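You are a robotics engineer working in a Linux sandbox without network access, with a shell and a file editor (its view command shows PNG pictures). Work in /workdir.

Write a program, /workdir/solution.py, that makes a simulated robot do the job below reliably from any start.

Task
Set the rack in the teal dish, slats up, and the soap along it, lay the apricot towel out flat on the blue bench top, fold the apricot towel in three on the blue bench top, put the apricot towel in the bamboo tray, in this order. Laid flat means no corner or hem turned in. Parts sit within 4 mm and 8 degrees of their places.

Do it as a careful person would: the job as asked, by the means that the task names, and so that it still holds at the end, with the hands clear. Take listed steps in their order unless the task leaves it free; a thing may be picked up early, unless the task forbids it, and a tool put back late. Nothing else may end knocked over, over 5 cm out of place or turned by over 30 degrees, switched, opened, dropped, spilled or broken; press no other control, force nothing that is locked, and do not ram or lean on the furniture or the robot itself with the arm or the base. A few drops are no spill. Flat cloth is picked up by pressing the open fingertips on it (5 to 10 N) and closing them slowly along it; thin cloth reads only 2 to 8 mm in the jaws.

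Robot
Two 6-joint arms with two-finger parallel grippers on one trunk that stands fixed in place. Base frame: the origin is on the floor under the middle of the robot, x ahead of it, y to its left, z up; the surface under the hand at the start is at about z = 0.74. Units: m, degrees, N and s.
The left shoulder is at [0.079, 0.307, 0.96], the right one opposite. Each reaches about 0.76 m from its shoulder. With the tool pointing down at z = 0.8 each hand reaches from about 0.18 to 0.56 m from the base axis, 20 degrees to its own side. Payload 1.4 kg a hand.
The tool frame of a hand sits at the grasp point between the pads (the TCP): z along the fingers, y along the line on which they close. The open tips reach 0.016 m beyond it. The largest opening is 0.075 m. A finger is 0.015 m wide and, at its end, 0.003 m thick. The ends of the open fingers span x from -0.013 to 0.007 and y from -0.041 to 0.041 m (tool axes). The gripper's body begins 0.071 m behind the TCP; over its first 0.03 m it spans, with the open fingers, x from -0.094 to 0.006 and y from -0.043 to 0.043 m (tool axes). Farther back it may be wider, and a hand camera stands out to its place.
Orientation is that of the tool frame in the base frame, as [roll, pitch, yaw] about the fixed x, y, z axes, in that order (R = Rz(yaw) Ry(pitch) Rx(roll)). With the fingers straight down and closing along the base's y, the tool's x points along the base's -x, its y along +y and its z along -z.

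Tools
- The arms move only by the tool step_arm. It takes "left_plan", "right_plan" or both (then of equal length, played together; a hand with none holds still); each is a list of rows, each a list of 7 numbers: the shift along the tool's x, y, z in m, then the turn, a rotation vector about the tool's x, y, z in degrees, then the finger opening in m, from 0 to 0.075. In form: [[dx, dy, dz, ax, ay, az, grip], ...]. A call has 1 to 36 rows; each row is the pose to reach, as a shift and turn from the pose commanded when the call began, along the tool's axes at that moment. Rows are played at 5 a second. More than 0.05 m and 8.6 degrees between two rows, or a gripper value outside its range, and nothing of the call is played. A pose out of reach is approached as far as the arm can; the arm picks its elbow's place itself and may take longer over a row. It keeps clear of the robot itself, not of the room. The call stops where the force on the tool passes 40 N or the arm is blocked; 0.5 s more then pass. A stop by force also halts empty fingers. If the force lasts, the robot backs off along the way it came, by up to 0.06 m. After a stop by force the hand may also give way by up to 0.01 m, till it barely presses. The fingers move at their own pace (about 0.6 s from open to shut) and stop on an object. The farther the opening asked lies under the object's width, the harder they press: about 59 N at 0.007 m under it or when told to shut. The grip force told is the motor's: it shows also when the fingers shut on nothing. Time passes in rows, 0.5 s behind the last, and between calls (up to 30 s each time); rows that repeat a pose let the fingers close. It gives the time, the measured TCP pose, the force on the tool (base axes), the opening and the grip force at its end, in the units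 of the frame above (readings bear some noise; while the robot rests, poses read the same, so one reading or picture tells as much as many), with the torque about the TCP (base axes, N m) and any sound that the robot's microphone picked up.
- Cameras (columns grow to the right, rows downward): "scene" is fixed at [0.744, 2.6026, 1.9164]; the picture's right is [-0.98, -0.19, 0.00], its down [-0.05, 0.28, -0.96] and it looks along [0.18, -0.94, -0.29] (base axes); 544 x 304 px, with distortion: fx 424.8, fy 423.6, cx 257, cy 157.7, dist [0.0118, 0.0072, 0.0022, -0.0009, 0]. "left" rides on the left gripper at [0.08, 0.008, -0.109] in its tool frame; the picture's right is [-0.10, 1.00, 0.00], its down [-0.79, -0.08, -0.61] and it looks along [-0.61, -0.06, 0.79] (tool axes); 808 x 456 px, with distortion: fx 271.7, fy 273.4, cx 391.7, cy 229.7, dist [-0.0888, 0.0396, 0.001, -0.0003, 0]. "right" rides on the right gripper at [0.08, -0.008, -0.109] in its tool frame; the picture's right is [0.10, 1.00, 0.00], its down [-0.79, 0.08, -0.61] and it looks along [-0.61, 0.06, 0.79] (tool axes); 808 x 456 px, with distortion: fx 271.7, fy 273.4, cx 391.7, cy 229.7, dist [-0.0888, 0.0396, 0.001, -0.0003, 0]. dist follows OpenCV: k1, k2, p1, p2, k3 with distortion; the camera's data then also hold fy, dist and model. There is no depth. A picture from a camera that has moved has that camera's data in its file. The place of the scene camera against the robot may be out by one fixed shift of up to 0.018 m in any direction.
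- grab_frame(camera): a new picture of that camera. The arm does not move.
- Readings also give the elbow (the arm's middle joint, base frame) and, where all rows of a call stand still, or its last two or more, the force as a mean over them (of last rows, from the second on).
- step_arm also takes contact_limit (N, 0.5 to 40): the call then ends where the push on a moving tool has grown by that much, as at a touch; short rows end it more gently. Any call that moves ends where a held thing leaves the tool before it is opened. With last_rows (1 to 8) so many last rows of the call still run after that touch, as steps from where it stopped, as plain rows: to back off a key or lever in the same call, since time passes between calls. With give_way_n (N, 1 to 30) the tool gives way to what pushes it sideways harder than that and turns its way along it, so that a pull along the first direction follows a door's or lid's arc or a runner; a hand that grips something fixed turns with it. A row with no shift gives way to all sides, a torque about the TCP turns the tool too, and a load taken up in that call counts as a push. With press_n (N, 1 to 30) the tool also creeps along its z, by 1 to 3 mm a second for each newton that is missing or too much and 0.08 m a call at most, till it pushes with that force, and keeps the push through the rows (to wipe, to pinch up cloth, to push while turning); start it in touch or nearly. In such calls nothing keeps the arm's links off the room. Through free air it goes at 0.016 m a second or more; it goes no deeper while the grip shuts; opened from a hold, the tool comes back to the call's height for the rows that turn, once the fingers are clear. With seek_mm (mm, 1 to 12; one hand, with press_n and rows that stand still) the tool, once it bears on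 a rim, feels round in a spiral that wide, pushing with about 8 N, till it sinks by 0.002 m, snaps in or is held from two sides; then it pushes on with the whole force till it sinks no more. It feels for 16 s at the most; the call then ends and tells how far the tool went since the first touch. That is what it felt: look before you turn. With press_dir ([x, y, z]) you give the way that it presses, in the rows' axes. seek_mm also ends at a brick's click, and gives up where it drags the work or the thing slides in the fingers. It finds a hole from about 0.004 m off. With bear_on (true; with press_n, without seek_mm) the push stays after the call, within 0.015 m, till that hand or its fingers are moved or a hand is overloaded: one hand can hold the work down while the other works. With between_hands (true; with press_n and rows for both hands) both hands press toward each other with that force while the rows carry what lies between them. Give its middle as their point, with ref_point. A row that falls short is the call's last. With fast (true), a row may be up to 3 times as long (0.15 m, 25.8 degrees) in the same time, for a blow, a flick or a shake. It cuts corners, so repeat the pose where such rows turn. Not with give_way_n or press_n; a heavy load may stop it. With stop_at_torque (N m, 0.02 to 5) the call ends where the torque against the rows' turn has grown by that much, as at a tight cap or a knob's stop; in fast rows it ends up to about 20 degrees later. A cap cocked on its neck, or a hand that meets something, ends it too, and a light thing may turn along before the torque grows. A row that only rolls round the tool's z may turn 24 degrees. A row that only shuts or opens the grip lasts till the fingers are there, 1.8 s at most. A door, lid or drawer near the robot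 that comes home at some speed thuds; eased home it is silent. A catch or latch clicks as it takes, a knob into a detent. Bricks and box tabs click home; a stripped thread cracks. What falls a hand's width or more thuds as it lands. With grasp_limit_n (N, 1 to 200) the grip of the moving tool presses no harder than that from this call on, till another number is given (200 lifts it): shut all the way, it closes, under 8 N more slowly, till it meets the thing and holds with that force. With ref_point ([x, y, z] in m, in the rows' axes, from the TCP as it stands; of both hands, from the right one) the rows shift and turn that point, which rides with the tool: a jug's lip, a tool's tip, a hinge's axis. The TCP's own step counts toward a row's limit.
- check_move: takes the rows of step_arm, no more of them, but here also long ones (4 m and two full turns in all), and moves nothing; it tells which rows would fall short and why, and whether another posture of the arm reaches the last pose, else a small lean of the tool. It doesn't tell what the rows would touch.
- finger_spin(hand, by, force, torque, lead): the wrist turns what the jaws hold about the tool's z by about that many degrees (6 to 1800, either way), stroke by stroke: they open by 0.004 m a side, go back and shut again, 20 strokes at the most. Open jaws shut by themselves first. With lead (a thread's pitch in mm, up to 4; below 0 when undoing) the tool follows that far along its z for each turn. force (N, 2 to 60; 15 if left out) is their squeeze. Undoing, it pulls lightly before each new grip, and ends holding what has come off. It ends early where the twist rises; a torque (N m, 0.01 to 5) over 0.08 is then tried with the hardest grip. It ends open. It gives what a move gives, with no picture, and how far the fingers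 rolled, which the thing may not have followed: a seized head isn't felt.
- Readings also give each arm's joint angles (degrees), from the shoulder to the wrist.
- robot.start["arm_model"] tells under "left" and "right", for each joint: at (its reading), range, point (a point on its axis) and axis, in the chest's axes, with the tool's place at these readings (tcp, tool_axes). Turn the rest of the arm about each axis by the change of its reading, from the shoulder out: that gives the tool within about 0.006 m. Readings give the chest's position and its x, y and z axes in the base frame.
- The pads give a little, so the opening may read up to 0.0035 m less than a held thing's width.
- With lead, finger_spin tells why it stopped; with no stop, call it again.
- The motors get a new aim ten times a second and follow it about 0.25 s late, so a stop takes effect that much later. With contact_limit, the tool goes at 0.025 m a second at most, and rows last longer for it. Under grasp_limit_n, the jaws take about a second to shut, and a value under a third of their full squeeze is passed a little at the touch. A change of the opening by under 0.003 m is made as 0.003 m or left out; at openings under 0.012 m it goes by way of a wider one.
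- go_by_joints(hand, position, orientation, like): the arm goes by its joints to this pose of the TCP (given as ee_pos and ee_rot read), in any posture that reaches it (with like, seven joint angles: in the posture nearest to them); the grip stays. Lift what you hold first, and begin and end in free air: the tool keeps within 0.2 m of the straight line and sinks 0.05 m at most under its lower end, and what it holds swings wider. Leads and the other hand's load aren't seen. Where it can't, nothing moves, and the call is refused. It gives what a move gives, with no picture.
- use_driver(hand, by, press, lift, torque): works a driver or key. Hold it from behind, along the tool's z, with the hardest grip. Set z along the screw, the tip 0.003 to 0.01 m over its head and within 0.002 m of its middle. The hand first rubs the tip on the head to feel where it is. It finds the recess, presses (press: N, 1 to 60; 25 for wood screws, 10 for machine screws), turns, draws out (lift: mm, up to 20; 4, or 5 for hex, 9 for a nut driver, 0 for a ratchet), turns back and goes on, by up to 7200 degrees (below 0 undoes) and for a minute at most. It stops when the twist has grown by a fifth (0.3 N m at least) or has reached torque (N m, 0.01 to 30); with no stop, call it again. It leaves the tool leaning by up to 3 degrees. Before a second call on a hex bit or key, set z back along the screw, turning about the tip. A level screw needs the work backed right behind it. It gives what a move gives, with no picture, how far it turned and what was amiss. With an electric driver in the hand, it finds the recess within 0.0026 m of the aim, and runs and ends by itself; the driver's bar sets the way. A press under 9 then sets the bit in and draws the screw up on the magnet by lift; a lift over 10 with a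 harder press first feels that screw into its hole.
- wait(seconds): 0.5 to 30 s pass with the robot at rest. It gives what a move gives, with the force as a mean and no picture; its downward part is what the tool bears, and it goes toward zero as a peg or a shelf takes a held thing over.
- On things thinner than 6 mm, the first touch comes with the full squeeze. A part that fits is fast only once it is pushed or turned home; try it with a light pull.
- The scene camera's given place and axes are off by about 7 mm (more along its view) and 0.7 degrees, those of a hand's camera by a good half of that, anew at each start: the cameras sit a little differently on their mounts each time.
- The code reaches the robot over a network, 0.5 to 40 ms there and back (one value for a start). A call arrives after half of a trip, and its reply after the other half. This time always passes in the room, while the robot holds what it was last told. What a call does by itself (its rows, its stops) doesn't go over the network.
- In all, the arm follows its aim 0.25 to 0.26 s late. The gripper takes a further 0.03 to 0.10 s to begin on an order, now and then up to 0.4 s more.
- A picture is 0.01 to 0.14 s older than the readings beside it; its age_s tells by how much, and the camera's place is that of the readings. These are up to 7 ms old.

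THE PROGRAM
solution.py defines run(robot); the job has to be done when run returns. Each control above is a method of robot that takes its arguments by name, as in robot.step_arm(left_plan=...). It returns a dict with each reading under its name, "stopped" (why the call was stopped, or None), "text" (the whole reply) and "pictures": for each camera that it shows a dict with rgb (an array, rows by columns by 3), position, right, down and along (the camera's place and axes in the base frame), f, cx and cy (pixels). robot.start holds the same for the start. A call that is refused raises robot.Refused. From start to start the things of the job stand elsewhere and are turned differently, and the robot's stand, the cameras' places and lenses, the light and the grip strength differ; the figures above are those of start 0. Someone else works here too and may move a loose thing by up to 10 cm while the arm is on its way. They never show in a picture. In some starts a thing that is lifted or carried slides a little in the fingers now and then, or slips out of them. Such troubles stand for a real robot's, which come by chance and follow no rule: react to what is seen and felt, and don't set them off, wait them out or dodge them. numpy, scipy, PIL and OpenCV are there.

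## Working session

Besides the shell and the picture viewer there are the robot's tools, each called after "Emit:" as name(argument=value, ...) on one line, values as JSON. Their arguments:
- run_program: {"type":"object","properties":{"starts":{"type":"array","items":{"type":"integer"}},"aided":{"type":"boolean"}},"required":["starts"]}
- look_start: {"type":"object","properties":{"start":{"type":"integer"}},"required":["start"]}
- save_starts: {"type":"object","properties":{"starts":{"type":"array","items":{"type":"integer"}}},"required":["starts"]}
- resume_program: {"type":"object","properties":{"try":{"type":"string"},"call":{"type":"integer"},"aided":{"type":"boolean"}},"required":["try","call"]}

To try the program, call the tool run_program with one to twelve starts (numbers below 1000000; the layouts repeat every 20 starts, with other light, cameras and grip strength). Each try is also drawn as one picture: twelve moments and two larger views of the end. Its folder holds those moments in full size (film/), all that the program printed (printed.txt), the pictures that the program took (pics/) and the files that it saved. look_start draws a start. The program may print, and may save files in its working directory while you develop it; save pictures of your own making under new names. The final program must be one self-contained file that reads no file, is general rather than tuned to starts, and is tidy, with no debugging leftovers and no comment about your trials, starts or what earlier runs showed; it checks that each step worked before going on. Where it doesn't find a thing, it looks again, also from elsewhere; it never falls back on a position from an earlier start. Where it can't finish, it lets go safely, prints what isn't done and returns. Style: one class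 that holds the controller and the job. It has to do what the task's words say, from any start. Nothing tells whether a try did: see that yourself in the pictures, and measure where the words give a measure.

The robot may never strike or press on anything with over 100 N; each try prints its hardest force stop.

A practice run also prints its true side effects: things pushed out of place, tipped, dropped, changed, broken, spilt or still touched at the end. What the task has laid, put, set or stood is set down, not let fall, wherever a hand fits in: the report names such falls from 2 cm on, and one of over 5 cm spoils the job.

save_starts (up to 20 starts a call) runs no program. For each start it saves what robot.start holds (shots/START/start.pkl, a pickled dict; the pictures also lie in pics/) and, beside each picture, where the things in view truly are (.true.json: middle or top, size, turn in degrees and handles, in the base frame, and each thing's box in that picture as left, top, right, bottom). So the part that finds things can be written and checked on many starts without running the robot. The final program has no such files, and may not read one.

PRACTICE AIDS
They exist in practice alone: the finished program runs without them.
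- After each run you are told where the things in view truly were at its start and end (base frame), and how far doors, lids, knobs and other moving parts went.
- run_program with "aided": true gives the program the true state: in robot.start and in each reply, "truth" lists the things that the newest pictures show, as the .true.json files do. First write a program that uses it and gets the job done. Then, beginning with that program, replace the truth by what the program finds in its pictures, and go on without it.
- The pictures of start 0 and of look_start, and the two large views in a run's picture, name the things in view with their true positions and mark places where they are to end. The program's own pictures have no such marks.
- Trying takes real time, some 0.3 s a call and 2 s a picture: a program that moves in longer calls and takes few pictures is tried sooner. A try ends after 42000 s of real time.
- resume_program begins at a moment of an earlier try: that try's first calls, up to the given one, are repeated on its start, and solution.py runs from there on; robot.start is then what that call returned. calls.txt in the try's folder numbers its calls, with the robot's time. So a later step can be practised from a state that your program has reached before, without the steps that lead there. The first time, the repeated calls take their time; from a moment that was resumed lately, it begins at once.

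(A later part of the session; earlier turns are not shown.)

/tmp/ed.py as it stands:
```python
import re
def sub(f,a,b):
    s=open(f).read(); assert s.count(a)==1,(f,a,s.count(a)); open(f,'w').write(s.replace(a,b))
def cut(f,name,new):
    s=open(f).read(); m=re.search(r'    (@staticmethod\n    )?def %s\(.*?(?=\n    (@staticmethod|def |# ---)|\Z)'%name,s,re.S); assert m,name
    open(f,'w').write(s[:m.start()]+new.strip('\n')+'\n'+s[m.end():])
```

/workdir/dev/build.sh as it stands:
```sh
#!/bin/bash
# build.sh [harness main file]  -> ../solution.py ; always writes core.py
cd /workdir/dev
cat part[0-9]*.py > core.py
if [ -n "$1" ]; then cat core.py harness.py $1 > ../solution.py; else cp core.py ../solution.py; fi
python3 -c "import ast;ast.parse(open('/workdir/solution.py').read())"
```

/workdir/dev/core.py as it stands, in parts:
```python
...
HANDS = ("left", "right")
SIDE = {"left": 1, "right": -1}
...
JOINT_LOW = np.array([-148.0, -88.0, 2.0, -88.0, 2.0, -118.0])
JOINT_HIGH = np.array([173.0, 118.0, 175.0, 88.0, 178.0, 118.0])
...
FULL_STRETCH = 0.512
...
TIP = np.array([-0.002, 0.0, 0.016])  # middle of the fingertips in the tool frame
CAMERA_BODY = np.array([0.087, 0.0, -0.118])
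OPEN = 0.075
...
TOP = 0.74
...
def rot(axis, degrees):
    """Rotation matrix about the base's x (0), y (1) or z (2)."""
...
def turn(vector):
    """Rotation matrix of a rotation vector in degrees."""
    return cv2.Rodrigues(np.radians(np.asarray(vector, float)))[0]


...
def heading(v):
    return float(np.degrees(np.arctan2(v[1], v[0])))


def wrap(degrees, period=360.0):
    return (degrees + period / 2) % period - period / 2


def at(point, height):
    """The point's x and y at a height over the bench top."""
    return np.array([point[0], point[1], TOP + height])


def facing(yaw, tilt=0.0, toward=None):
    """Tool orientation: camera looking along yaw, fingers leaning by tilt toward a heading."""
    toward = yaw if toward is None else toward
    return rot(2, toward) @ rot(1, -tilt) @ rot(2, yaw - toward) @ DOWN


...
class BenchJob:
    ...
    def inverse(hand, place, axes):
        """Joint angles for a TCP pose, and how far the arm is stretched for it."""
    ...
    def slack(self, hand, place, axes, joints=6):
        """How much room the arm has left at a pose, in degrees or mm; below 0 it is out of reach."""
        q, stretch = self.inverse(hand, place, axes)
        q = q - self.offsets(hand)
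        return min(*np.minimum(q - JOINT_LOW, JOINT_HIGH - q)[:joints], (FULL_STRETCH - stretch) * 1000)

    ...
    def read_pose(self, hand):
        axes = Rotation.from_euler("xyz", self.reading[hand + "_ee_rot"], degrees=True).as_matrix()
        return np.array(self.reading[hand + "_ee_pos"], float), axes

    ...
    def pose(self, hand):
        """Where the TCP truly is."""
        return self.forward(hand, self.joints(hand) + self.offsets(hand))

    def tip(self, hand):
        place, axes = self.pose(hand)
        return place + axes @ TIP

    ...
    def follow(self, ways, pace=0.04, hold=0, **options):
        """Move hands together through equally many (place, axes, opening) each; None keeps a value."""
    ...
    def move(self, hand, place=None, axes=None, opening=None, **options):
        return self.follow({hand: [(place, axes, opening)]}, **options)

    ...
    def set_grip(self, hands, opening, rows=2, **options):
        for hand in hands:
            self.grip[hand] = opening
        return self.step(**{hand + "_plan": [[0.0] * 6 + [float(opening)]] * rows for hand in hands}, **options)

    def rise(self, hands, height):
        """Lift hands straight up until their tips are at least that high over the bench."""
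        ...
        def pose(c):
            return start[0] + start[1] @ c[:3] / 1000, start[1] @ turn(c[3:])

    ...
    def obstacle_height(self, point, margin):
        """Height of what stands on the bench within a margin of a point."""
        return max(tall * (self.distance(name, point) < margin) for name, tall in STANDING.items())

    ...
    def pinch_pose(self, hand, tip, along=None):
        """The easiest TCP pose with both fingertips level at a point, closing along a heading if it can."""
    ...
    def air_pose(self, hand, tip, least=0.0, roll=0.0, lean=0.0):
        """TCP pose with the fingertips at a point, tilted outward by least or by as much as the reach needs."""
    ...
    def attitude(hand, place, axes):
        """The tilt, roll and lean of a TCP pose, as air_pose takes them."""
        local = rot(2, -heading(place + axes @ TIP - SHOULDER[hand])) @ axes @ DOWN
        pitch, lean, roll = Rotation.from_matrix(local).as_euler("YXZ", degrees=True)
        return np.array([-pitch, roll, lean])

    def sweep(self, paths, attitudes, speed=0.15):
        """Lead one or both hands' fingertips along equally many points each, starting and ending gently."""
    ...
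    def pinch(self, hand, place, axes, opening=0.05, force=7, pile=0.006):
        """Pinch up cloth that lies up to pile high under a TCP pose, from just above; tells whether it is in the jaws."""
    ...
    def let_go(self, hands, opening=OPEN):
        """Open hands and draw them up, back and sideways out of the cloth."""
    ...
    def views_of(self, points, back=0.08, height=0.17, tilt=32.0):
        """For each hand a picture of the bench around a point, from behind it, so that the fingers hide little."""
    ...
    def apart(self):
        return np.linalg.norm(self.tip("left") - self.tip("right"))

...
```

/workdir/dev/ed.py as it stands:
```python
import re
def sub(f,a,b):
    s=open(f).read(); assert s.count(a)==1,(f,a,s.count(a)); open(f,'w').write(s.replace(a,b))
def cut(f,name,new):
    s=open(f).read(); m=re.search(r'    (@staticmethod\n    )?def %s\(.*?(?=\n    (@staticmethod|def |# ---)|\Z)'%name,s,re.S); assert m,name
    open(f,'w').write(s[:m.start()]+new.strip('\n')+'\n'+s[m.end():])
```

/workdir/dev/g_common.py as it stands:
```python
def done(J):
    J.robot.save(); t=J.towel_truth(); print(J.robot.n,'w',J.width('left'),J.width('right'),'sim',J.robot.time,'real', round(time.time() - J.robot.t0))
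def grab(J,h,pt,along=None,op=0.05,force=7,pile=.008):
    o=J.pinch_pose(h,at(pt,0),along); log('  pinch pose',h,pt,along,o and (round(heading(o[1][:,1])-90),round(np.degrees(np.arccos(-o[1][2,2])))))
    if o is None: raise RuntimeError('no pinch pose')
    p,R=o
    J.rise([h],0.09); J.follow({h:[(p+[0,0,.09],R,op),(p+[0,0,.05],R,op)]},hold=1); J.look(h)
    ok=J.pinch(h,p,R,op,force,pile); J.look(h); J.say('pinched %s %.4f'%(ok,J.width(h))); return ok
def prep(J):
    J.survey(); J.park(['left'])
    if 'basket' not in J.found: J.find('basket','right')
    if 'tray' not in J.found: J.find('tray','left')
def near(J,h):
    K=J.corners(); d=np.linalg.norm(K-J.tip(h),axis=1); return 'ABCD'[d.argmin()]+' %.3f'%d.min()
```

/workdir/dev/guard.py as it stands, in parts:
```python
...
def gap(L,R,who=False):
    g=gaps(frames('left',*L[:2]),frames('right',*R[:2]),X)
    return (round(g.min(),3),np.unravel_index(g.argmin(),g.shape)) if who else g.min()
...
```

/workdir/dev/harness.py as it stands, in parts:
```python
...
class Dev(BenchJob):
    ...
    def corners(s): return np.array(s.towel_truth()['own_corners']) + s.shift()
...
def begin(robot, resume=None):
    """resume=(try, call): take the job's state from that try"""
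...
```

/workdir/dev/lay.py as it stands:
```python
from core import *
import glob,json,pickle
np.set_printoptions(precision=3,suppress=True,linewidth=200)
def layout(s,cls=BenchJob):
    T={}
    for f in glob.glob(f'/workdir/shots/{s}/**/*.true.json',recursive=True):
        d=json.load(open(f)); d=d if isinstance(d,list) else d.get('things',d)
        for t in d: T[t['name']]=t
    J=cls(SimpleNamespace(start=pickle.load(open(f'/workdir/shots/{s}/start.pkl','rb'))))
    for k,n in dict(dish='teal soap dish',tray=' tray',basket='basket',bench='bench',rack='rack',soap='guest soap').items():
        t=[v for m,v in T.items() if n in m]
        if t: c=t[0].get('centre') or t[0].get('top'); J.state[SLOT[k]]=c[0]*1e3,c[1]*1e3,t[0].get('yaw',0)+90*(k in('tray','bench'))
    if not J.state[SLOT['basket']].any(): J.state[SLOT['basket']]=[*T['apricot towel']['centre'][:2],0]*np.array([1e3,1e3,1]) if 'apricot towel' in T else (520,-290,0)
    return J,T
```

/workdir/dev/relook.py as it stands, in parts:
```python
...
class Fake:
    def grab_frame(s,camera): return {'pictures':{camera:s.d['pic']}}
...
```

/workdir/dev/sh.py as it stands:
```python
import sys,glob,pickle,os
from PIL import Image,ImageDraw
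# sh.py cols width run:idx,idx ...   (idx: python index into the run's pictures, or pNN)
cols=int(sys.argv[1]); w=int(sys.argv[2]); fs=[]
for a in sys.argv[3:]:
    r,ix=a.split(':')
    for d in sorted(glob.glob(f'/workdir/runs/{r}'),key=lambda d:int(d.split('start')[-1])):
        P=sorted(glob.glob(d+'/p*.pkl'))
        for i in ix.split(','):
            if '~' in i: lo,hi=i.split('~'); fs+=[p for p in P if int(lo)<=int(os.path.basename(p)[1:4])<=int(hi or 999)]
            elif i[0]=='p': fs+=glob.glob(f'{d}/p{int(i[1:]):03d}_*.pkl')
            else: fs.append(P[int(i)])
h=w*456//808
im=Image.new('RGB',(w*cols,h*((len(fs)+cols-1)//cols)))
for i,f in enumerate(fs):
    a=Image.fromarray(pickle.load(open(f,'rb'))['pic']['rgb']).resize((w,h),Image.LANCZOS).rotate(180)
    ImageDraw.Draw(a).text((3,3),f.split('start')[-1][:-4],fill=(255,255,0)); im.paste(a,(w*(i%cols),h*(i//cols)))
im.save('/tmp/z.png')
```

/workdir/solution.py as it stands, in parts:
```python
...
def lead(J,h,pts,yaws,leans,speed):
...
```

```bash
cd /workdir/dev; cat > /tmp/m.py <<'E'
def snap(J,h,tag):
    pic=J.robot.grab_frame(camera=h)['pictures'][h]; pickle.dump(dict(pic=pic), open(f'p{J.robot.n:03d}_{tag}.pkl','wb')); J.note('stroke',tag)
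def hem(J,h,c,u,v,inset=0.024):
    for k in range(4):
        for ins in np.arange(inset,.06,.004):
            o=J.pinch_pose(h,at(c,0)+(0.017+0.003*k)*u+ins*v,heading(u))
            if o: break
        p,R=o; log('hem',h,ins,J.attitude(h,p,R))
        J.rise([h],0.06); J.follow({h:[(p+[0,0,.06],R,.046),(p+[0,0,.035],R,.046)]})
        if J.pinch(h,p,R,.046): return
        J.set_grip([h],0.046)
    raise RuntimeError('no pinch')
def edge(mid,yaw,half): return {h:mid+SIDE[h]*half*rot(2,yaw)[:,0] for h in HANDS}
def go(J,steps,att,speed=.11,half=None):
    half=half or J.apart()/2; E=[edge(at(m,z),yaw,half) for m,z,yaw in steps]
    r=J.sweep({h:[e[h] for e in E] for h in HANDS},att,speed)
    if r: log('STOP',r)
def main(J):
    J.let_go(HANDS,0.05); J.note('flat')
    K=J.corners(); u=np.array([0,1.,0]); v=np.array([1.,0,0])
    J.move('left',*J.air_pose('left',at((0.42,0.1),0.12),30),OPEN)
    hem(J,'right',K[1],u,-v); hem(J,'left',K[0],u,v,0.02); snap(J,'left','both')
    a,b=J.tip('left'),J.tip('right'); half=J.apart()/2; log('half',half)
    m=(a+b)/2; y0=heading(a-b)%360
    go(J,[(m+[0,.01,0],.08,y0),(m+[0,.07,0],.28,165)],dict(left=(20,22,0),right=(20,-35,0)),half=half); snap(J,'left','peeled')
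    go(J,[((.61,-.02),.42,145),((.61,.03),.5,120),((.62,.04),.5,90)],dict(left=(40,-50,-8),right=(40,-70,8)),half=half); snap(J,'left','turned')
    out=[]
    for att in (dict(left=(40,-50,-8),right=(40,-70,8)),dict(left=(40,-70,-8),right=(40,-100,0)),dict(left=(40,-20,-8),right=(40,-35,8))):
        go(J,[((.62,.04),.5,90)],att,half=half); K=J.corners(); out.append((np.linalg.norm(K[2]-K[3]),len(out),att)); J.note('stroke',att,round(out[-1][0],3))
    J.note('stroke','wait'); att=max(out)[2]
    go(J,[((.66,.04),.48,90)],att,half=half); snap(J,'left','curtain')
    for st in ([(.66,.44),(.52,.31)],[(.655,.165)],[(.54,.05)]):
        go(J,[((x,.04),z,90) for x,z in st],att if st[-1][1]>.2 else dict(left=(0,-65,-12),right=(0,-95,12)),.09,half); snap(J,'left','stroke')
    J.let_go(HANDS,0.035); J.note('stroke','released')
    J.views_of({h:at((.58,.04+.08*SIDE[h]),0) for h in HANDS},0.1,0.2,25)
def run(robot):
    J = begin(robot,('021_start147',160))
    for k in ('FOLD','ROLL','END','LIMIT'): J.__dict__.pop(k,None)
    J.SNAP={}
    try: main(J)
    except Exception: print(traceback.format_exc()[-600:])
    done(J)
E
cat > dry.py <<'E'
# kinematic dry run of an experiment: dry.py file layout
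from lay import *
import guard,traceback,sys
def log(*a): print('  ',*a)
class D(BenchJob):
    worst=1
    def note(s,*a): print('  #',*a,[(s.tip(h)-[0,0,TOP]).round(3).tolist() for h in HANDS],[s.attitude(h,*s.pose(h)).round().tolist() for h in HANDS],'gap %.3f'%s.worst); s.worst=1
    def look(s,h): return None
    def step(s,**k):
        P={h:s.read_pose(h) for h in HANDS}; n=max(len(k.get(h+'_plan',[])) for h in HANDS)
        g=min(guard.gap(*[(P[h][0]+P[h][1]@k[h+'_plan'][i][:3],P[h][1]@turn(k[h+'_plan'][i][3:6])) if h+'_plan' in k else P[h] for h in HANDS]) for i in range(n))
        s.worst=min(s.worst,g); s.rows=getattr(s,'rows',0)+n+2.5
        if g<.012: print('   GUARD',round(g,3),[f.name for f in traceback.extract_stack()[-6:-2]])
        for h in HANDS:
            if h+'_plan' in k:
                p0,r0=s.read_pose(h); worst=99; low=1
                for r in k[h+'_plan']:
                    p,R=p0+r0@r[:3],r0@turn(r[3:6]); q,st=s.inverse(h,p,R); worst=min(worst,(q-JOINT_LOW).min(),(JOINT_HIGH-q).min(),(FULL_STRETCH-st)*1e3)
                    c=p+R@CAMERA_BODY; low=min(low,c[2]-TOP-s.obstacle_height(c,.025))
                if worst<1: print('   SHORT',h,round(worst,1),q.round(),[f.name for f in traceback.extract_stack()[-6:-2]])
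                if low<.025: print('   CAMERA',h,round(low,3),[f.name for f in traceback.extract_stack()[-6:-2]])
                if 'press_n' in k: p=p-[0,0,min(.03,s.tip(h)[2]-TOP-.003)]
                s.reading[h+'_ee_pos']=p; s.reading[h+'_ee_rot']=Rotation.from_matrix(R).as_euler('xyz',degrees=True); s.reading[h+'_gripper_width']=max(r[6],.003); s.lead[h]=np.zeros(6)
if __name__=='__main__':
    exec(open(sys.argv[1]).read()); snap=lambda J,h,t:J.note(t)
    J,T=layout(7,D); J.corners=lambda:np.array([[495,-174,748],[754,-189,743],[754,258,743],[506,256,744]])/1e3
    J.follow({h:[(*J.air_pose(h,at((.52,.04+.19*SIDE[h]),.02)),0.)] for h in HANDS}); main(J); print('sim',J.rows/5)
E
./build.sh; PYTHONPATH=$PYTHONPATH:. python3 dry.py /tmp/m.py
```

```text
  # flat [[0.488, 0.258, 0.12], [0.489, -0.19, 0.12]] [[-0.0, -0.0, -0.0], [1.0, 0.0, -0.0]] gap 0.198
   hem right 0.04 [41.755 -5.588 -5.011]
   hem left 0.02 [37.946 23.222 19.546]
   GUARD -0.001 ['<module>', 'main', 'hem', 'follow']
  # both [[0.497, -0.15, 0.047], [0.693, -0.169, 0.048]] [[38.0, 24.0, 20.0], [42.0, -6.0, -5.0]] gap -0.001
   half 0.09859586189947475
   GUARD 0.002 ['<module>', 'main', 'go', 'sweep']
  # peeled [[0.5, -0.063, 0.285], [0.688, -0.111, 0.286]] [[40.0, 22.0, -0.0], [56.0, -35.0, 0.0]] gap 0.002
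  # turned [[0.624, 0.139, 0.491], [0.623, -0.059, 0.495]] [[71.0, -50.0, -8.0], [75.0, -70.0, 8.0]] gap 0.029
  # stroke {'left': (40, -50, -8), 'right': (40, -70, 8)} 0.248 [[0.617, 0.138, 0.505], [0.623, -0.056, 0.494]] [[73.0, -50.0, -8.0], [75.0, -70.0, 8.0]] gap 0.147
  # stroke {'left': (40, -70, -8), 'right': (40, -100, 0)} 0.248 [[0.617, 0.138, 0.505], [0.616, -0.058, 0.504]] [[70.0, -70.0, -8.0], [70.0, -100.0, -0.0]] gap 0.093
  # stroke {'left': (40, -20, -8), 'right': (40, -35, 8)} 0.248 [[0.617, 0.14, 0.505], [0.618, -0.055, 0.499]] [[76.0, -20.0, -8.0], [79.0, -35.0, 8.0]] gap 0.095
  # stroke wait [[0.617, 0.14, 0.505], [0.618, -0.055, 0.499]] [[76.0, -20.0, -8.0], [79.0, -35.0, 8.0]] gap 1.000
  # curtain [[0.665, 0.142, 0.471], [0.659, -0.063, 0.486]] [[77.0, -20.0, -8.0], [83.0, -35.0, 8.0]] gap 0.162
  # stroke [[0.517, 0.138, 0.313], [0.517, -0.059, 0.313]] [[40.0, -20.0, -8.0], [40.0, -35.0, 8.0]] gap 0.152
  # stroke [[0.654, 0.14, 0.156], [0.654, -0.06, 0.156]] [[31.0, -65.0, -12.0], [35.0, -95.0, 12.0]] gap 0.108
  # stroke [[0.535, 0.139, 0.043], [0.535, -0.059, 0.041]] [[0.0, -65.0, -12.0], [4.0, -95.0, 12.0]] gap 0.068
  # stroke released [[0.505, 0.22, 0.146], [0.507, -0.027, 0.148]] [[1.0, -65.0, -12.0], [8.0, -94.0, 11.0]] gap 0.068
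sim 59.4
```

```bash
cd /workdir/dev; cat > /tmp/s3.py <<'E'
from lay import *
import guard
J,T=layout(7)
a=at((.515,-.157),.0); b=at((.714,-.172),0.035)
for yr in (-10,5,20,35):
  for yl in (0,-15,-30,-45):
    o=[]
    for up in (0,.03,.06):
        L=J.pinch_pose('left',a,90+yl); R=J.pinch_pose('right',b-[0,0,.035],90+yr)
        g,w=guard.gap((L[0]+[0,0,up],L[1]),(R[0]+[0,0,.02],R[1]),True); o.append((float(g),int(w[0]),int(w[1])))
    print(yr,yl,'got',round(wrap(heading(R[1][:,1])-90)),round(wrap(heading(L[1][:,1])-90)),round(np.degrees(np.arccos(-L[1][2,2]))),o)
E
PYTHONPATH=$PYTHONPATH:. python3 /tmp/s3.py
```

```text
-10 0 got 4 -15 42 [(0.024, 3, 1), (0.006, 3, 1), (-0.009, 3, 2)]
-10 -15 got 4 -15 42 [(0.024, 3, 1), (0.006, 3, 1), (-0.009, 3, 2)]
-10 -30 got 4 -15 42 [(0.024, 3, 1), (0.006, 3, 1), (-0.009, 3, 2)]
-10 -45 got 4 -15 42 [(0.024, 3, 1), (0.006, 3, 1), (-0.009, 3, 2)]
5 0 got 4 -15 42 [(0.024, 3, 1), (0.006, 3, 1), (-0.009, 3, 2)]
5 -15 got 4 -15 42 [(0.024, 3, 1), (0.006, 3, 1), (-0.009, 3, 2)]
5 -30 got 4 -15 42 [(0.024, 3, 1), (0.006, 3, 1), (-0.009, 3, 2)]
5 -45 got 4 -15 42 [(0.024, 3, 1), (0.006, 3, 1), (-0.009, 3, 2)]
20 0 got 4 -15 42 [(0.024, 3, 1), (0.006, 3, 1), (-0.009, 3, 2)]
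20 -15 got 4 -15 42 [(0.024, 3, 1), (0.006, 3, 1), (-0.009, 3, 2)]
20 -30 got 4 -15 42 [(0.024, 3, 1), (0.006, 3, 1), (-0.009, 3, 2)]
20 -45 got 4 -15 42 [(0.024, 3, 1), (0.006, 3, 1), (-0.009, 3, 2)]
35 0 got 4 -15 42 [(0.024, 3, 1), (0.006, 3, 1), (-0.009, 3, 2)]
35 -15 got 4 -15 42 [(0.024, 3, 1), (0.006, 3, 1), (-0.009, 3, 2)]
35 -30 got 4 -15 42 [(0.024, 3, 1), (0.006, 3, 1), (-0.009, 3, 2)]
35 -45 got 4 -15 42 [(0.024, 3, 1), (0.006, 3, 1), (-0.009, 3, 2)]
```

```bash
cd /workdir/dev; python3 - <<'E'
from ed import sub
s=open('/tmp/m.py').read()
s=s.replace("""    J.move('left',*J.air_pose('left',at((0.42,0.1),0.12),30),OPEN)
    hem(J,'right',K[1],u,-v); hem(J,'left',K[0],u,v,0.02); snap(J,'left','both')
""","""    J.move('right',*J.air_pose('right',at((0.42,-0.36),0.16),30),OPEN)
    hem(J,'left',K[0],u,v,0.02); J.move('left',J.pose('left')[0]+[-.018,0,TOP+.015-J.tip('left')[2]],pace=.01)
    J.move('right',*J.air_pose('right',at((0.68,-0.3),0.16),30),OPEN); snap(J,'right','pulled'); K=J.corners()
    hem(J,'right',K[1],u,-v); snap(J,'left','both')
""").replace("""    go(J,[(m+[0,.01,0],.08,y0),(m+[0,.07,0],.28,165)],dict(left=(20,22,0),right=(20,-35,0)),half=half)""","""    go(J,[(m+[0.01,.02,0],.08,y0-6),(m+[0.01,.08,0],.28,155)],dict(left=(20,10,0),right=(20,-35,0)),half=half)""")
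open('/tmp/m.py','w').write(s)
E
PYTHONPATH=$PYTHONPATH:. python3 dry.py /tmp/m.py | cut -c1-150; cat g_common.py /tmp/m.py > m.py; ./build.sh m.py
```

```text
  # flat [[0.488, 0.258, 0.12], [0.489, -0.19, 0.12]] [[-0.0, -0.0, -0.0], [1.0, 0.0, -0.0]] gap 0.198
   hem left 0.02 [37.946 23.222 19.546]
  # pulled [[0.477, -0.15, 0.013], [0.68, -0.296, 0.154]] [[37.0, 25.0, 21.0], [37.0, 0.0, 0.0]] gap 0.106
   hem right 0.04 [41.755 -5.588 -5.011]
  # both [[0.477, -0.15, 0.013], [0.694, -0.175, 0.048]] [[37.0, 25.0, 21.0], [42.0, -6.0, -5.0]] gap 0.024
   half 0.11079796381647884
  # peeled [[0.495, -0.034, 0.285], [0.694, -0.126, 0.286]] [[37.0, 10.0, -0.0], [56.0, -35.0, 0.0]] gap 0.024
  # turned [[0.624, 0.151, 0.491], [0.617, -0.073, 0.504]] [[71.0, -50.0, -8.0], [75.0, -70.0, 8.0]] gap 0.065
  # stroke {'left': (40, -50, -8), 'right': (40, -70, 8)} 0.248 [[0.617, 0.15, 0.505], [0.622, -0.069, 0.493]] [[72.0, -50.0, -8.0], [74.0, -70.0, 8.0
  # stroke {'left': (40, -70, -8), 'right': (40, -100, 0)} 0.248 [[0.617, 0.151, 0.505], [0.616, -0.07, 0.504]] [[70.0, -70.0, -8.0], [69.0, -100.0, -
  # stroke {'left': (40, -20, -8), 'right': (40, -35, 8)} 0.248 [[0.617, 0.153, 0.505], [0.618, -0.067, 0.5]] [[75.0, -20.0, -8.0], [78.0, -35.0, 8.0]
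  # stroke wait [[0.617, 0.153, 0.505], [0.618, -0.067, 0.5]] [[75.0, -20.0, -8.0], [78.0, -35.0, 8.0]] gap 1.000
  # curtain [[0.664, 0.154, 0.474], [0.665, -0.074, 0.476]] [[76.0, -20.0, -8.0], [82.0, -35.0, 8.0]] gap 0.185
  # stroke [[0.517, 0.15, 0.313], [0.517, -0.071, 0.313]] [[40.0, -20.0, -8.0], [40.0, -35.0, 8.0]] gap 0.178
  # stroke [[0.654, 0.152, 0.156], [0.654, -0.073, 0.156]] [[31.0, -65.0, -12.0], [34.0, -95.0, 12.0]] gap 0.127
  # stroke [[0.535, 0.151, 0.043], [0.535, -0.071, 0.042]] [[-0.0, -65.0, -12.0], [3.0, -95.0, 12.0]] gap 0.087
  # stroke released [[0.505, 0.232, 0.146], [0.506, -0.04, 0.145]] [[-0.0, -65.0, -12.0], [6.0, -94.0, 11.0]] gap 0.087
sim 63.0
```

Emit:
resume_program(try="021_start147", call=160, aided=true)

```text
start 147: the program ran to its end; ended at 359 s after 38 calls; force stops 0; side effects: none; picture: runs/028_start147/film.png
truly, at the start (base frame, m): teal soap dish middle [0.423, -0.034, 0.748], turned -88.0 degrees; slatted soap rack middle [0.422, -0.153, 0.751], turned 151.0 degrees; lavender guest soap middle [0.438, 0.134, 0.752], turned 132.0 degrees; apricot towel middle [0.521, -0.329, 0.76], its own corners [[0.439, -0.226, 0.769], [0.42, -0.405, 0.747], [0.593, -0.435, 0.782], [0.622, -0.247, 0.747]], 31% lying open; blue bench top top [0.678, 0.12, 0.74], turned -90.0 degrees; guest tray top [0.542, 0.451, 0.745], turned -90.0 degrees; towel basket middle [0.523, -0.33, 0.757], turned -96.0 degrees
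truly, at the end (base frame, m): teal soap dish middle [0.423, -0.034, 0.748], turned -88.0 degrees; slatted soap rack middle [0.404, -0.146, 0.751], turned 159.0 degrees; lavender guest soap middle [0.438, 0.134, 0.752], turned 132.0 degrees; apricot towel middle [0.569, 0.029, 0.752], its own corners [[0.501, 0.178, 0.743], [0.527, -0.049, 0.756], [0.639, -0.106, 0.743], [0.634, 0.155, 0.743]], 36% lying open; blue bench top top [0.678, 0.12, 0.74], turned -90.0 degrees; guest tray top [0.542, 0.451, 0.745], turned -90.0 degrees; towel basket middle [0.522, -0.333, 0.757], turned -96.0 degrees; bamboo tray middle [0.542, 0.451, 0.75], turned -90.0 degrees
198 w 0.0749 0.0749 sim 358.6 real 769
```

```bash
cd /workdir/dev; grep -E '##|press|STOP|hem' ../runs/028_start147/log.txt | cut -c1-300; python3 sh.py 3 520 '028_start147:160~'
```

```text
  ## flat 162 [[495, -174, 8], [754, -189, 3], [754, 258, 3], [506, 256, 4]] 0.97
hem left 0.02 [37.946 23.222 19.546]
164 300.6 play_rows<hem 12 L[ 0.51  -0.156  0.031] w0.0459 F[3.9, -4.4, 0.2] 
166 303.6 press<pinch<hem 8 L[ 0.524 -0.166  0.01 ] w0.0459 F[-0.9, -0.3, 5.6] 
167 305.8 press<pinch<hem 8 L[ 0.526 -0.168  0.01 ] w0.0459 F[-0.5, 0.7, 6.5] 
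168 307.5 press<pinch<hem 6 L[ 0.527 -0.171  0.01 ] w0.0040 F[4.5, -4.6, 5.8] 
  ## stroke 172 pulled LA14 [[483, -153, 2], [713, -207, 3], [764, 239, 3], [498, 243, 3]] box [[469, -145], [713, -207], [764, 239], [498, 243]] top 21 0.95
hem right 0.024 [ 35.061 -12.231  -8.75 ]
173 313.1 play_rows<hem 5 R[ 0.695 -0.185  0.041] w0.0455 F[2.8, 0.5, -0.5] 
175 316.5 press<pinch<hem 8 R[ 0.69  -0.189  0.004] w0.0455 F[-0.5, 1.0, 7.0] 
176 318.7 press<pinch<hem 6 R[ 0.691 -0.184  0.007] w0.0026 F[0.7, 0.3, 6.4] 
  ## stroke 178 both LA14 RB33 [[484, -153, 3], [685, -219, 3], [772, 220, 3], [507, 246, 3]] box [[470, -146], [685, -219], [772, 220], [507, 246]] top 21 0.93
  ## stroke 180 peeled LA25 RB41 [[499, -50, 244], [658, -151, 246], [786, 95, 3], [533, 157, 3]] box [[484, -39], [704, -148], [786, 95], [533, 157]] top 286 0.57
  ## stroke 182 turned LA29 RB33 [[623, 124, 468], [614, -43, 467], [652, -93, 91], [705, 139, 92]] box [[584, -50], [652, -93], [705, 139], [627, 146]] top 502 0.13
  ## stroke 183 {'left': (40, -50, -8), 'right': (40, -70, 8)} 0.252 LA31 RB34 [[625, 127, 475], [608, -40, 472], [639, -84, 95], [660, 167, 97]] box [[579, -48], [639, -84], [660, 167], [617, 142]] top 509 0.1
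  ## stroke 184 {'left': (40, -70, -8), 'right': (40, -100, 0)} 0.241 LA29 RB35 [[633, 141, 475], [606, -31, 471], [643, -79, 92], [665, 161, 88]] box [[581, -39], [641, -80], [665, 161], [625, 155]] top 512 0.08
  ## stroke 185 {'left': (40, -20, -8), 'right': (40, -35, 8)} 0.248 LA30 RB32 [[623, 121, 463], [609, -46, 471], [631, -92, 95], [671, 152, 83]] box [[579, -44], [631, -92], [671, 152], [619, 147]] top 507 0.11
  ## stroke 185 wait LA30 RB32 [[623, 121, 463], [609, -46, 471], [631, -92, 95], [671, 152, 83]] box [[579, -44], [631, -92], [671, 152], [619, 147]] top 507 0.11
  ## stroke 187 curtain LA30 RB33 [[671, 129, 447], [649, -43, 452], [665, -99, 79], [699, 143, 63]] box [[619, -46], [665, -99], [694, 154], [668, 153]] top 487 0.09
  ## stroke 189 stroke LA27 RB36 [[526, 140, 295], [510, -38, 290], [647, -98, 3], [642, 162, 3]] box [[519, 153], [548, -106], [647, -98], [642, 162]] top 338 0.31
  ## stroke 191 stroke LA21 RB39 [[643, 145, 141], [618, -36, 138], [646, -99, 3], [641, 162, 3]] box [[513, 155], [515, -109], [646, -99], [664, 162]] top 187 0.34
  ## stroke 193 stroke LA19 RB40 [[542, 161, 37], [530, -33, 26], [646, -99, 3], [641, 162, 3]] box [[513, 155], [515, -109], [646, -99], [650, 155]] top 72 0.33
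  ## stroke 195 released [[508, 185, 3], [534, -42, 16], [646, -99, 3], [641, 162, 3]] box [[508, 185], [515, -109], [646, -99], [648, 158]] top 49 0.36
```

View /tmp/z.png

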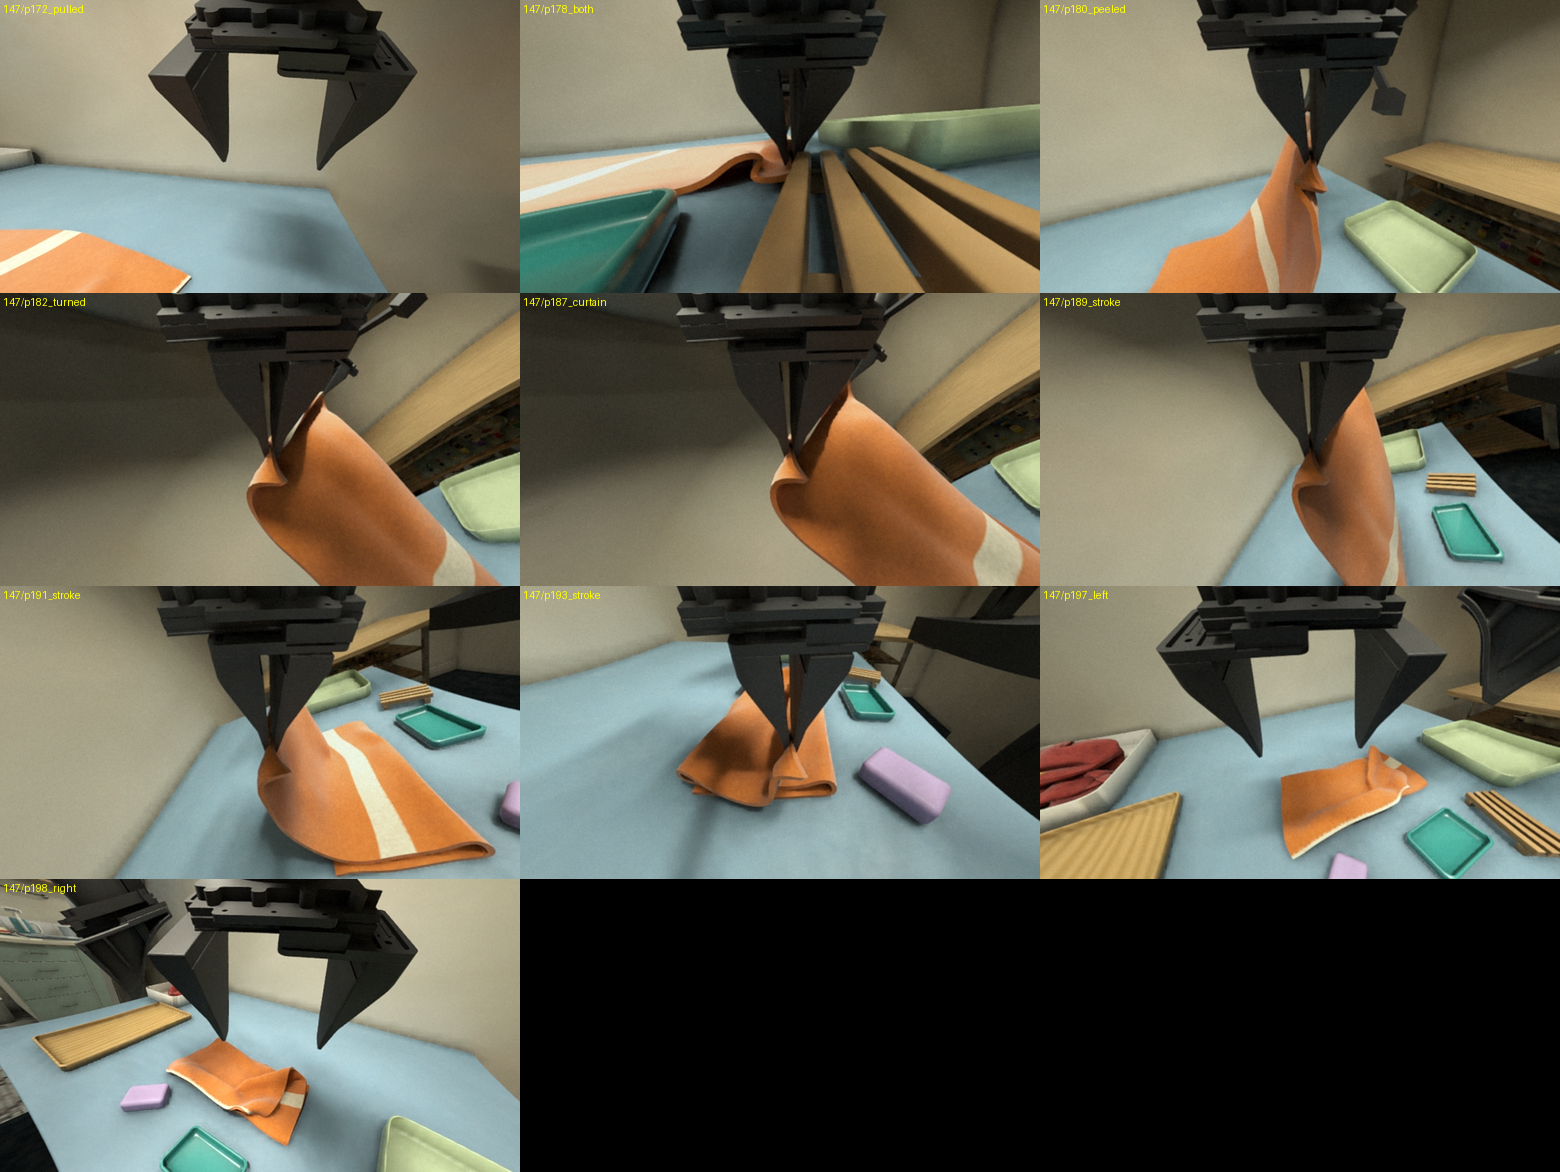

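```bash
cd /workdir/dev; cat > /tmp/s4.py <<'E'
from lay import *
import guard
J,T=layout(7)
def nat(h,tip,yaw,t):
    e=rot(2,yaw)[:,0]; best=None
    for phi in np.arange(-30,125,3):
        R=turn(phi*e)@facing(yaw,t); p=tip-R@TIP; s=J.slack(h,p,R)
        c=min(s,6)*100-abs(phi)
        if best is None or c>best[0]: best=c,phi,s,p,R
    return best[1:]
for name,m,z,line in (('peel',(.6,-.08),.28,155),('a',(.6,-.02),.42,135),('top',(.58,.03),.48,100),('top',(.58,.03),.48,90),('far',(.66,.04),.44,90),('near',(.52,.04),.31,90),('far2',(.655,.04),.165,90),('end',(.54,.04),.05,90),
     ('far',(.66,-.0),.44,105),('near',(.525,-.035),.31,105),('far2',(.655,.0),.165,105),('end',(.545,-.03),.05,105)):
  for t,dy in ((40,0),(40,15),(25,15),(10,15)):
    P={}
    for h in HANDS:
        tip=at(m,z)+SIDE[h]*.1*rot(2,line)[:,0]; P[h]=nat(h,tip,line-180+dy*(h=='right'),t if h=='right' else 30)
    print('%5s %3d t%d dy%2d'%(name,line,t,dy),*['%s phi %3d slack %3d q %s'%(h[0],P[h][0],P[h][1],J.inverse(h,*P[h][2:])[0][3:].round()) for h in HANDS],'gap %.3f'%guard.gap(P['left'][2:],P['right'][2:]))
E
PYTHONPATH=$PYTHONPATH:. python3 /tmp/s4.py
```

```text
 peel 155 t40 dy 0 l phi -30 slack  -1 q [68. 66. 19.] r phi  39 slack  10 q [36. 91. 52.] gap 0.024
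 peel 155 t40 dy15 l phi -30 slack  -1 q [68. 66. 19.] r phi  45 slack  10 q [33. 72. 45.] gap 0.064
 peel 155 t25 dy15 l phi -30 slack  -1 q [68. 66. 19.] r phi  69 slack   7 q [22. 42. 58.] gap 0.103
 peel 155 t10 dy15 l phi -30 slack  -1 q [68. 66. 19.] r phi  93 slack  -4 q [-19.  20.  99.] gap 0.145
    a 135 t40 dy 0 l phi  63 slack  13 q [ 50. 141. -44.] r phi  60 slack  11 q [ 34. 108.  77.] gap 0.011
    a 135 t40 dy15 l phi  63 slack  13 q [ 50. 141. -44.] r phi  60 slack   9 q [33. 89. 69.] gap 0.045
    a 135 t25 dy15 l phi  63 slack  13 q [ 50. 141. -44.] r phi  69 slack   9 q [29. 67. 73.] gap 0.056
    a 135 t10 dy15 l phi  63 slack  13 q [ 50. 141. -44.] r phi  81 slack  11 q [14. 46. 80.] gap 0.083
  top 100 t40 dy 0 l phi  54 slack  12 q [ 56.  87. -72.] r phi  78 slack  13 q [ 35. 157. 105.] gap 0.015
  top 100 t40 dy15 l phi  54 slack  12 q [ 56.  87. -72.] r phi  66 slack   6 q [ 48. 138.  95.] gap 0.047
  top 100 t25 dy15 l phi  54 slack  12 q [ 56.  87. -72.] r phi  63 slack   6 q [ 50. 118.  92.] gap 0.058
  top 100 t10 dy15 l phi  54 slack  12 q [ 56.  87. -72.] r phi  63 slack   8 q [49. 97. 88.] gap 0.079
  top  90 t40 dy 0 l phi  57 slack  15 q [ 52.  75. -80.] r phi  87 slack   6 q [ 16. 171. 104.] gap 0.016
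  top  90 t40 dy15 l phi  57 slack  15 q [ 52.  75. -80.] r phi  72 slack  13 q [ 44. 151. 105.] gap 0.046
  top  90 t25 dy15 l phi  57 slack  15 q [ 52.  75. -80.] r phi  66 slack  15 q [ 47. 131.  99.] gap 0.058
  top  90 t10 dy15 l phi  57 slack  15 q [ 52.  75. -80.] r phi  63 slack  16 q [ 48. 110.  95.] gap 0.079
  far  90 t40 dy 0 l phi  60 slack   6 q [ 44.  72. -83.] r phi  90 slack  11 q [ -3. 167.  90.] gap 0.016
  far  90 t40 dy15 l phi  60 slack   6 q [ 44.  72. -83.] r phi  78 slack  13 q [ 22. 148.  97.] gap 0.046
  far  90 t25 dy15 l phi  60 slack   6 q [ 44.  72. -83.] r phi  72 slack  16 q [ 28. 128.  95.] gap 0.058
  far  90 t10 dy15 l phi  60 slack   6 q [ 44.  72. -83.] r phi  69 slack  16 q [ 31. 108.  93.] gap 0.080
 near  90 t40 dy 0 l phi  18 slack  13 q [ 75.  65. -75.] r phi  90 slack   0 q [-47. 178.  90.] gap 0.025
 near  90 t40 dy15 l phi  18 slack  13 q [ 75.  65. -75.] r phi  75 slack   8 q [ -1. 158. 110.] gap 0.056
 near  90 t25 dy15 l phi  18 slack  13 q [ 75.  65. -75.] r phi  33 slack   7 q [ 76. 125. 111.] gap 0.071
 near  90 t10 dy15 l phi  18 slack  13 q [ 75.  65. -75.] r phi  27 slack   9 q [ 79. 106. 103.] gap 0.074
 far2  90 t40 dy 0 l phi  27 slack  17 q [ 47.  66. -79.] r phi  84 slack  11 q [-26. 166. 106.] gap 0.022
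 far2  90 t40 dy15 l phi  27 slack  17 q [ 47.  66. -79.] r phi  45 slack   8 q [ 46. 141. 110.] gap 0.050
 far2  90 t25 dy15 l phi  27 slack  17 q [ 47.  66. -79.] r phi  39 slack  15 q [ 44. 122. 102.] gap 0.066
 far2  90 t10 dy15 l phi  27 slack  17 q [ 47.  66. -79.] r phi  36 slack  17 q [ 43. 104.  96.] gap 0.076
  end  90 t40 dy 0 l phi   0 slack  33 q [ 54.  61. -76.] r phi  90 slack   1 q [-80. 176.  90.] gap 0.028
  end  90 t40 dy15 l phi   0 slack  33 q [ 54.  61. -76.] r phi  72 slack   8 q [-42. 155. 110.] gap 0.060
  end  90 t25 dy15 l phi   0 slack  33 q [ 54.  61. -76.] r phi   9 slack   7 q [ 72. 116. 108.] gap 0.068
  end  90 t10 dy15 l phi   0 slack  33 q [ 54.  61. -76.] r phi   6 slack  13 q [ 67. 101. 101.] gap 0.067
  far 105 t40 dy 0 l phi  60 slack  11 q [ 41.  96. -71.] r phi  78 slack  12 q [ 20. 143.  95.] gap 0.014
  far 105 t40 dy15 l phi  60 slack  11 q [ 41.  96. -71.] r phi  69 slack   8 q [ 30. 124.  87.] gap 0.046
  far 105 t25 dy15 l phi  60 slack  11 q [ 41.  96. -71.] r phi  69 slack  11 q [ 30. 104.  86.] gap 0.057
  far 105 t10 dy15 l phi  60 slack  11 q [ 41.  96. -71.] r phi  72 slack  13 q [26. 83. 85.] gap 0.081
 near 105 t40 dy 0 l phi  12 slack   9 q [ 75.  75. -48.] r phi  33 slack   8 q [ 78. 137. 110.] gap 0.015
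 near 105 t40 dy15 l phi  12 slack   9 q [ 75.  75. -48.] r phi  24 slack  14 q [ 73. 129.  88.] gap 0.048
 near 105 t25 dy15 l phi  12 slack   9 q [ 75.  75. -48.] r phi  24 slack   9 q [ 76. 112.  82.] gap 0.069
 near 105 t10 dy15 l phi  12 slack   9 q [ 75.  75. -48.] r phi  27 slack  11 q [73. 93. 77.] gap 0.080
 far2 105 t40 dy 0 l phi  18 slack   9 q [ 52.  74. -57.] r phi  45 slack  11 q [ 40. 138. 104.] gap 0.016
 far2 105 t40 dy15 l phi  18 slack   9 q [ 52.  74. -57.] r phi  36 slack  15 q [ 37. 127.  85.] gap 0.050
 far2 105 t25 dy15 l phi  18 slack   9 q [ 52.  74. -57.] r phi  36 slack  15 q [ 38. 109.  81.] gap 0.074
 far2 105 t10 dy15 l phi  18 slack   9 q [ 52.  74. -57.] r phi  39 slack  16 q [37. 90. 78.] gap 0.087
  end 105 t40 dy 0 l phi   0 slack  52 q [ 36.  66. -49.] r phi  12 slack  10 q [ 70. 131. 108.] gap 0.013
  end 105 t40 dy15 l phi   0 slack  52 q [ 36.  66. -49.] r phi   3 slack  12 q [ 64. 130.  87.] gap 0.043
  end 105 t25 dy15 l phi   0 slack  52 q [ 36.  66. -49.] r phi   3 slack   8 q [ 66. 114.  82.] gap 0.064
  end 105 t10 dy15 l phi   0 slack  52 q [ 36.  66. -49.] r phi   6 slack  11 q [64. 98. 77.] gap 0.067
```

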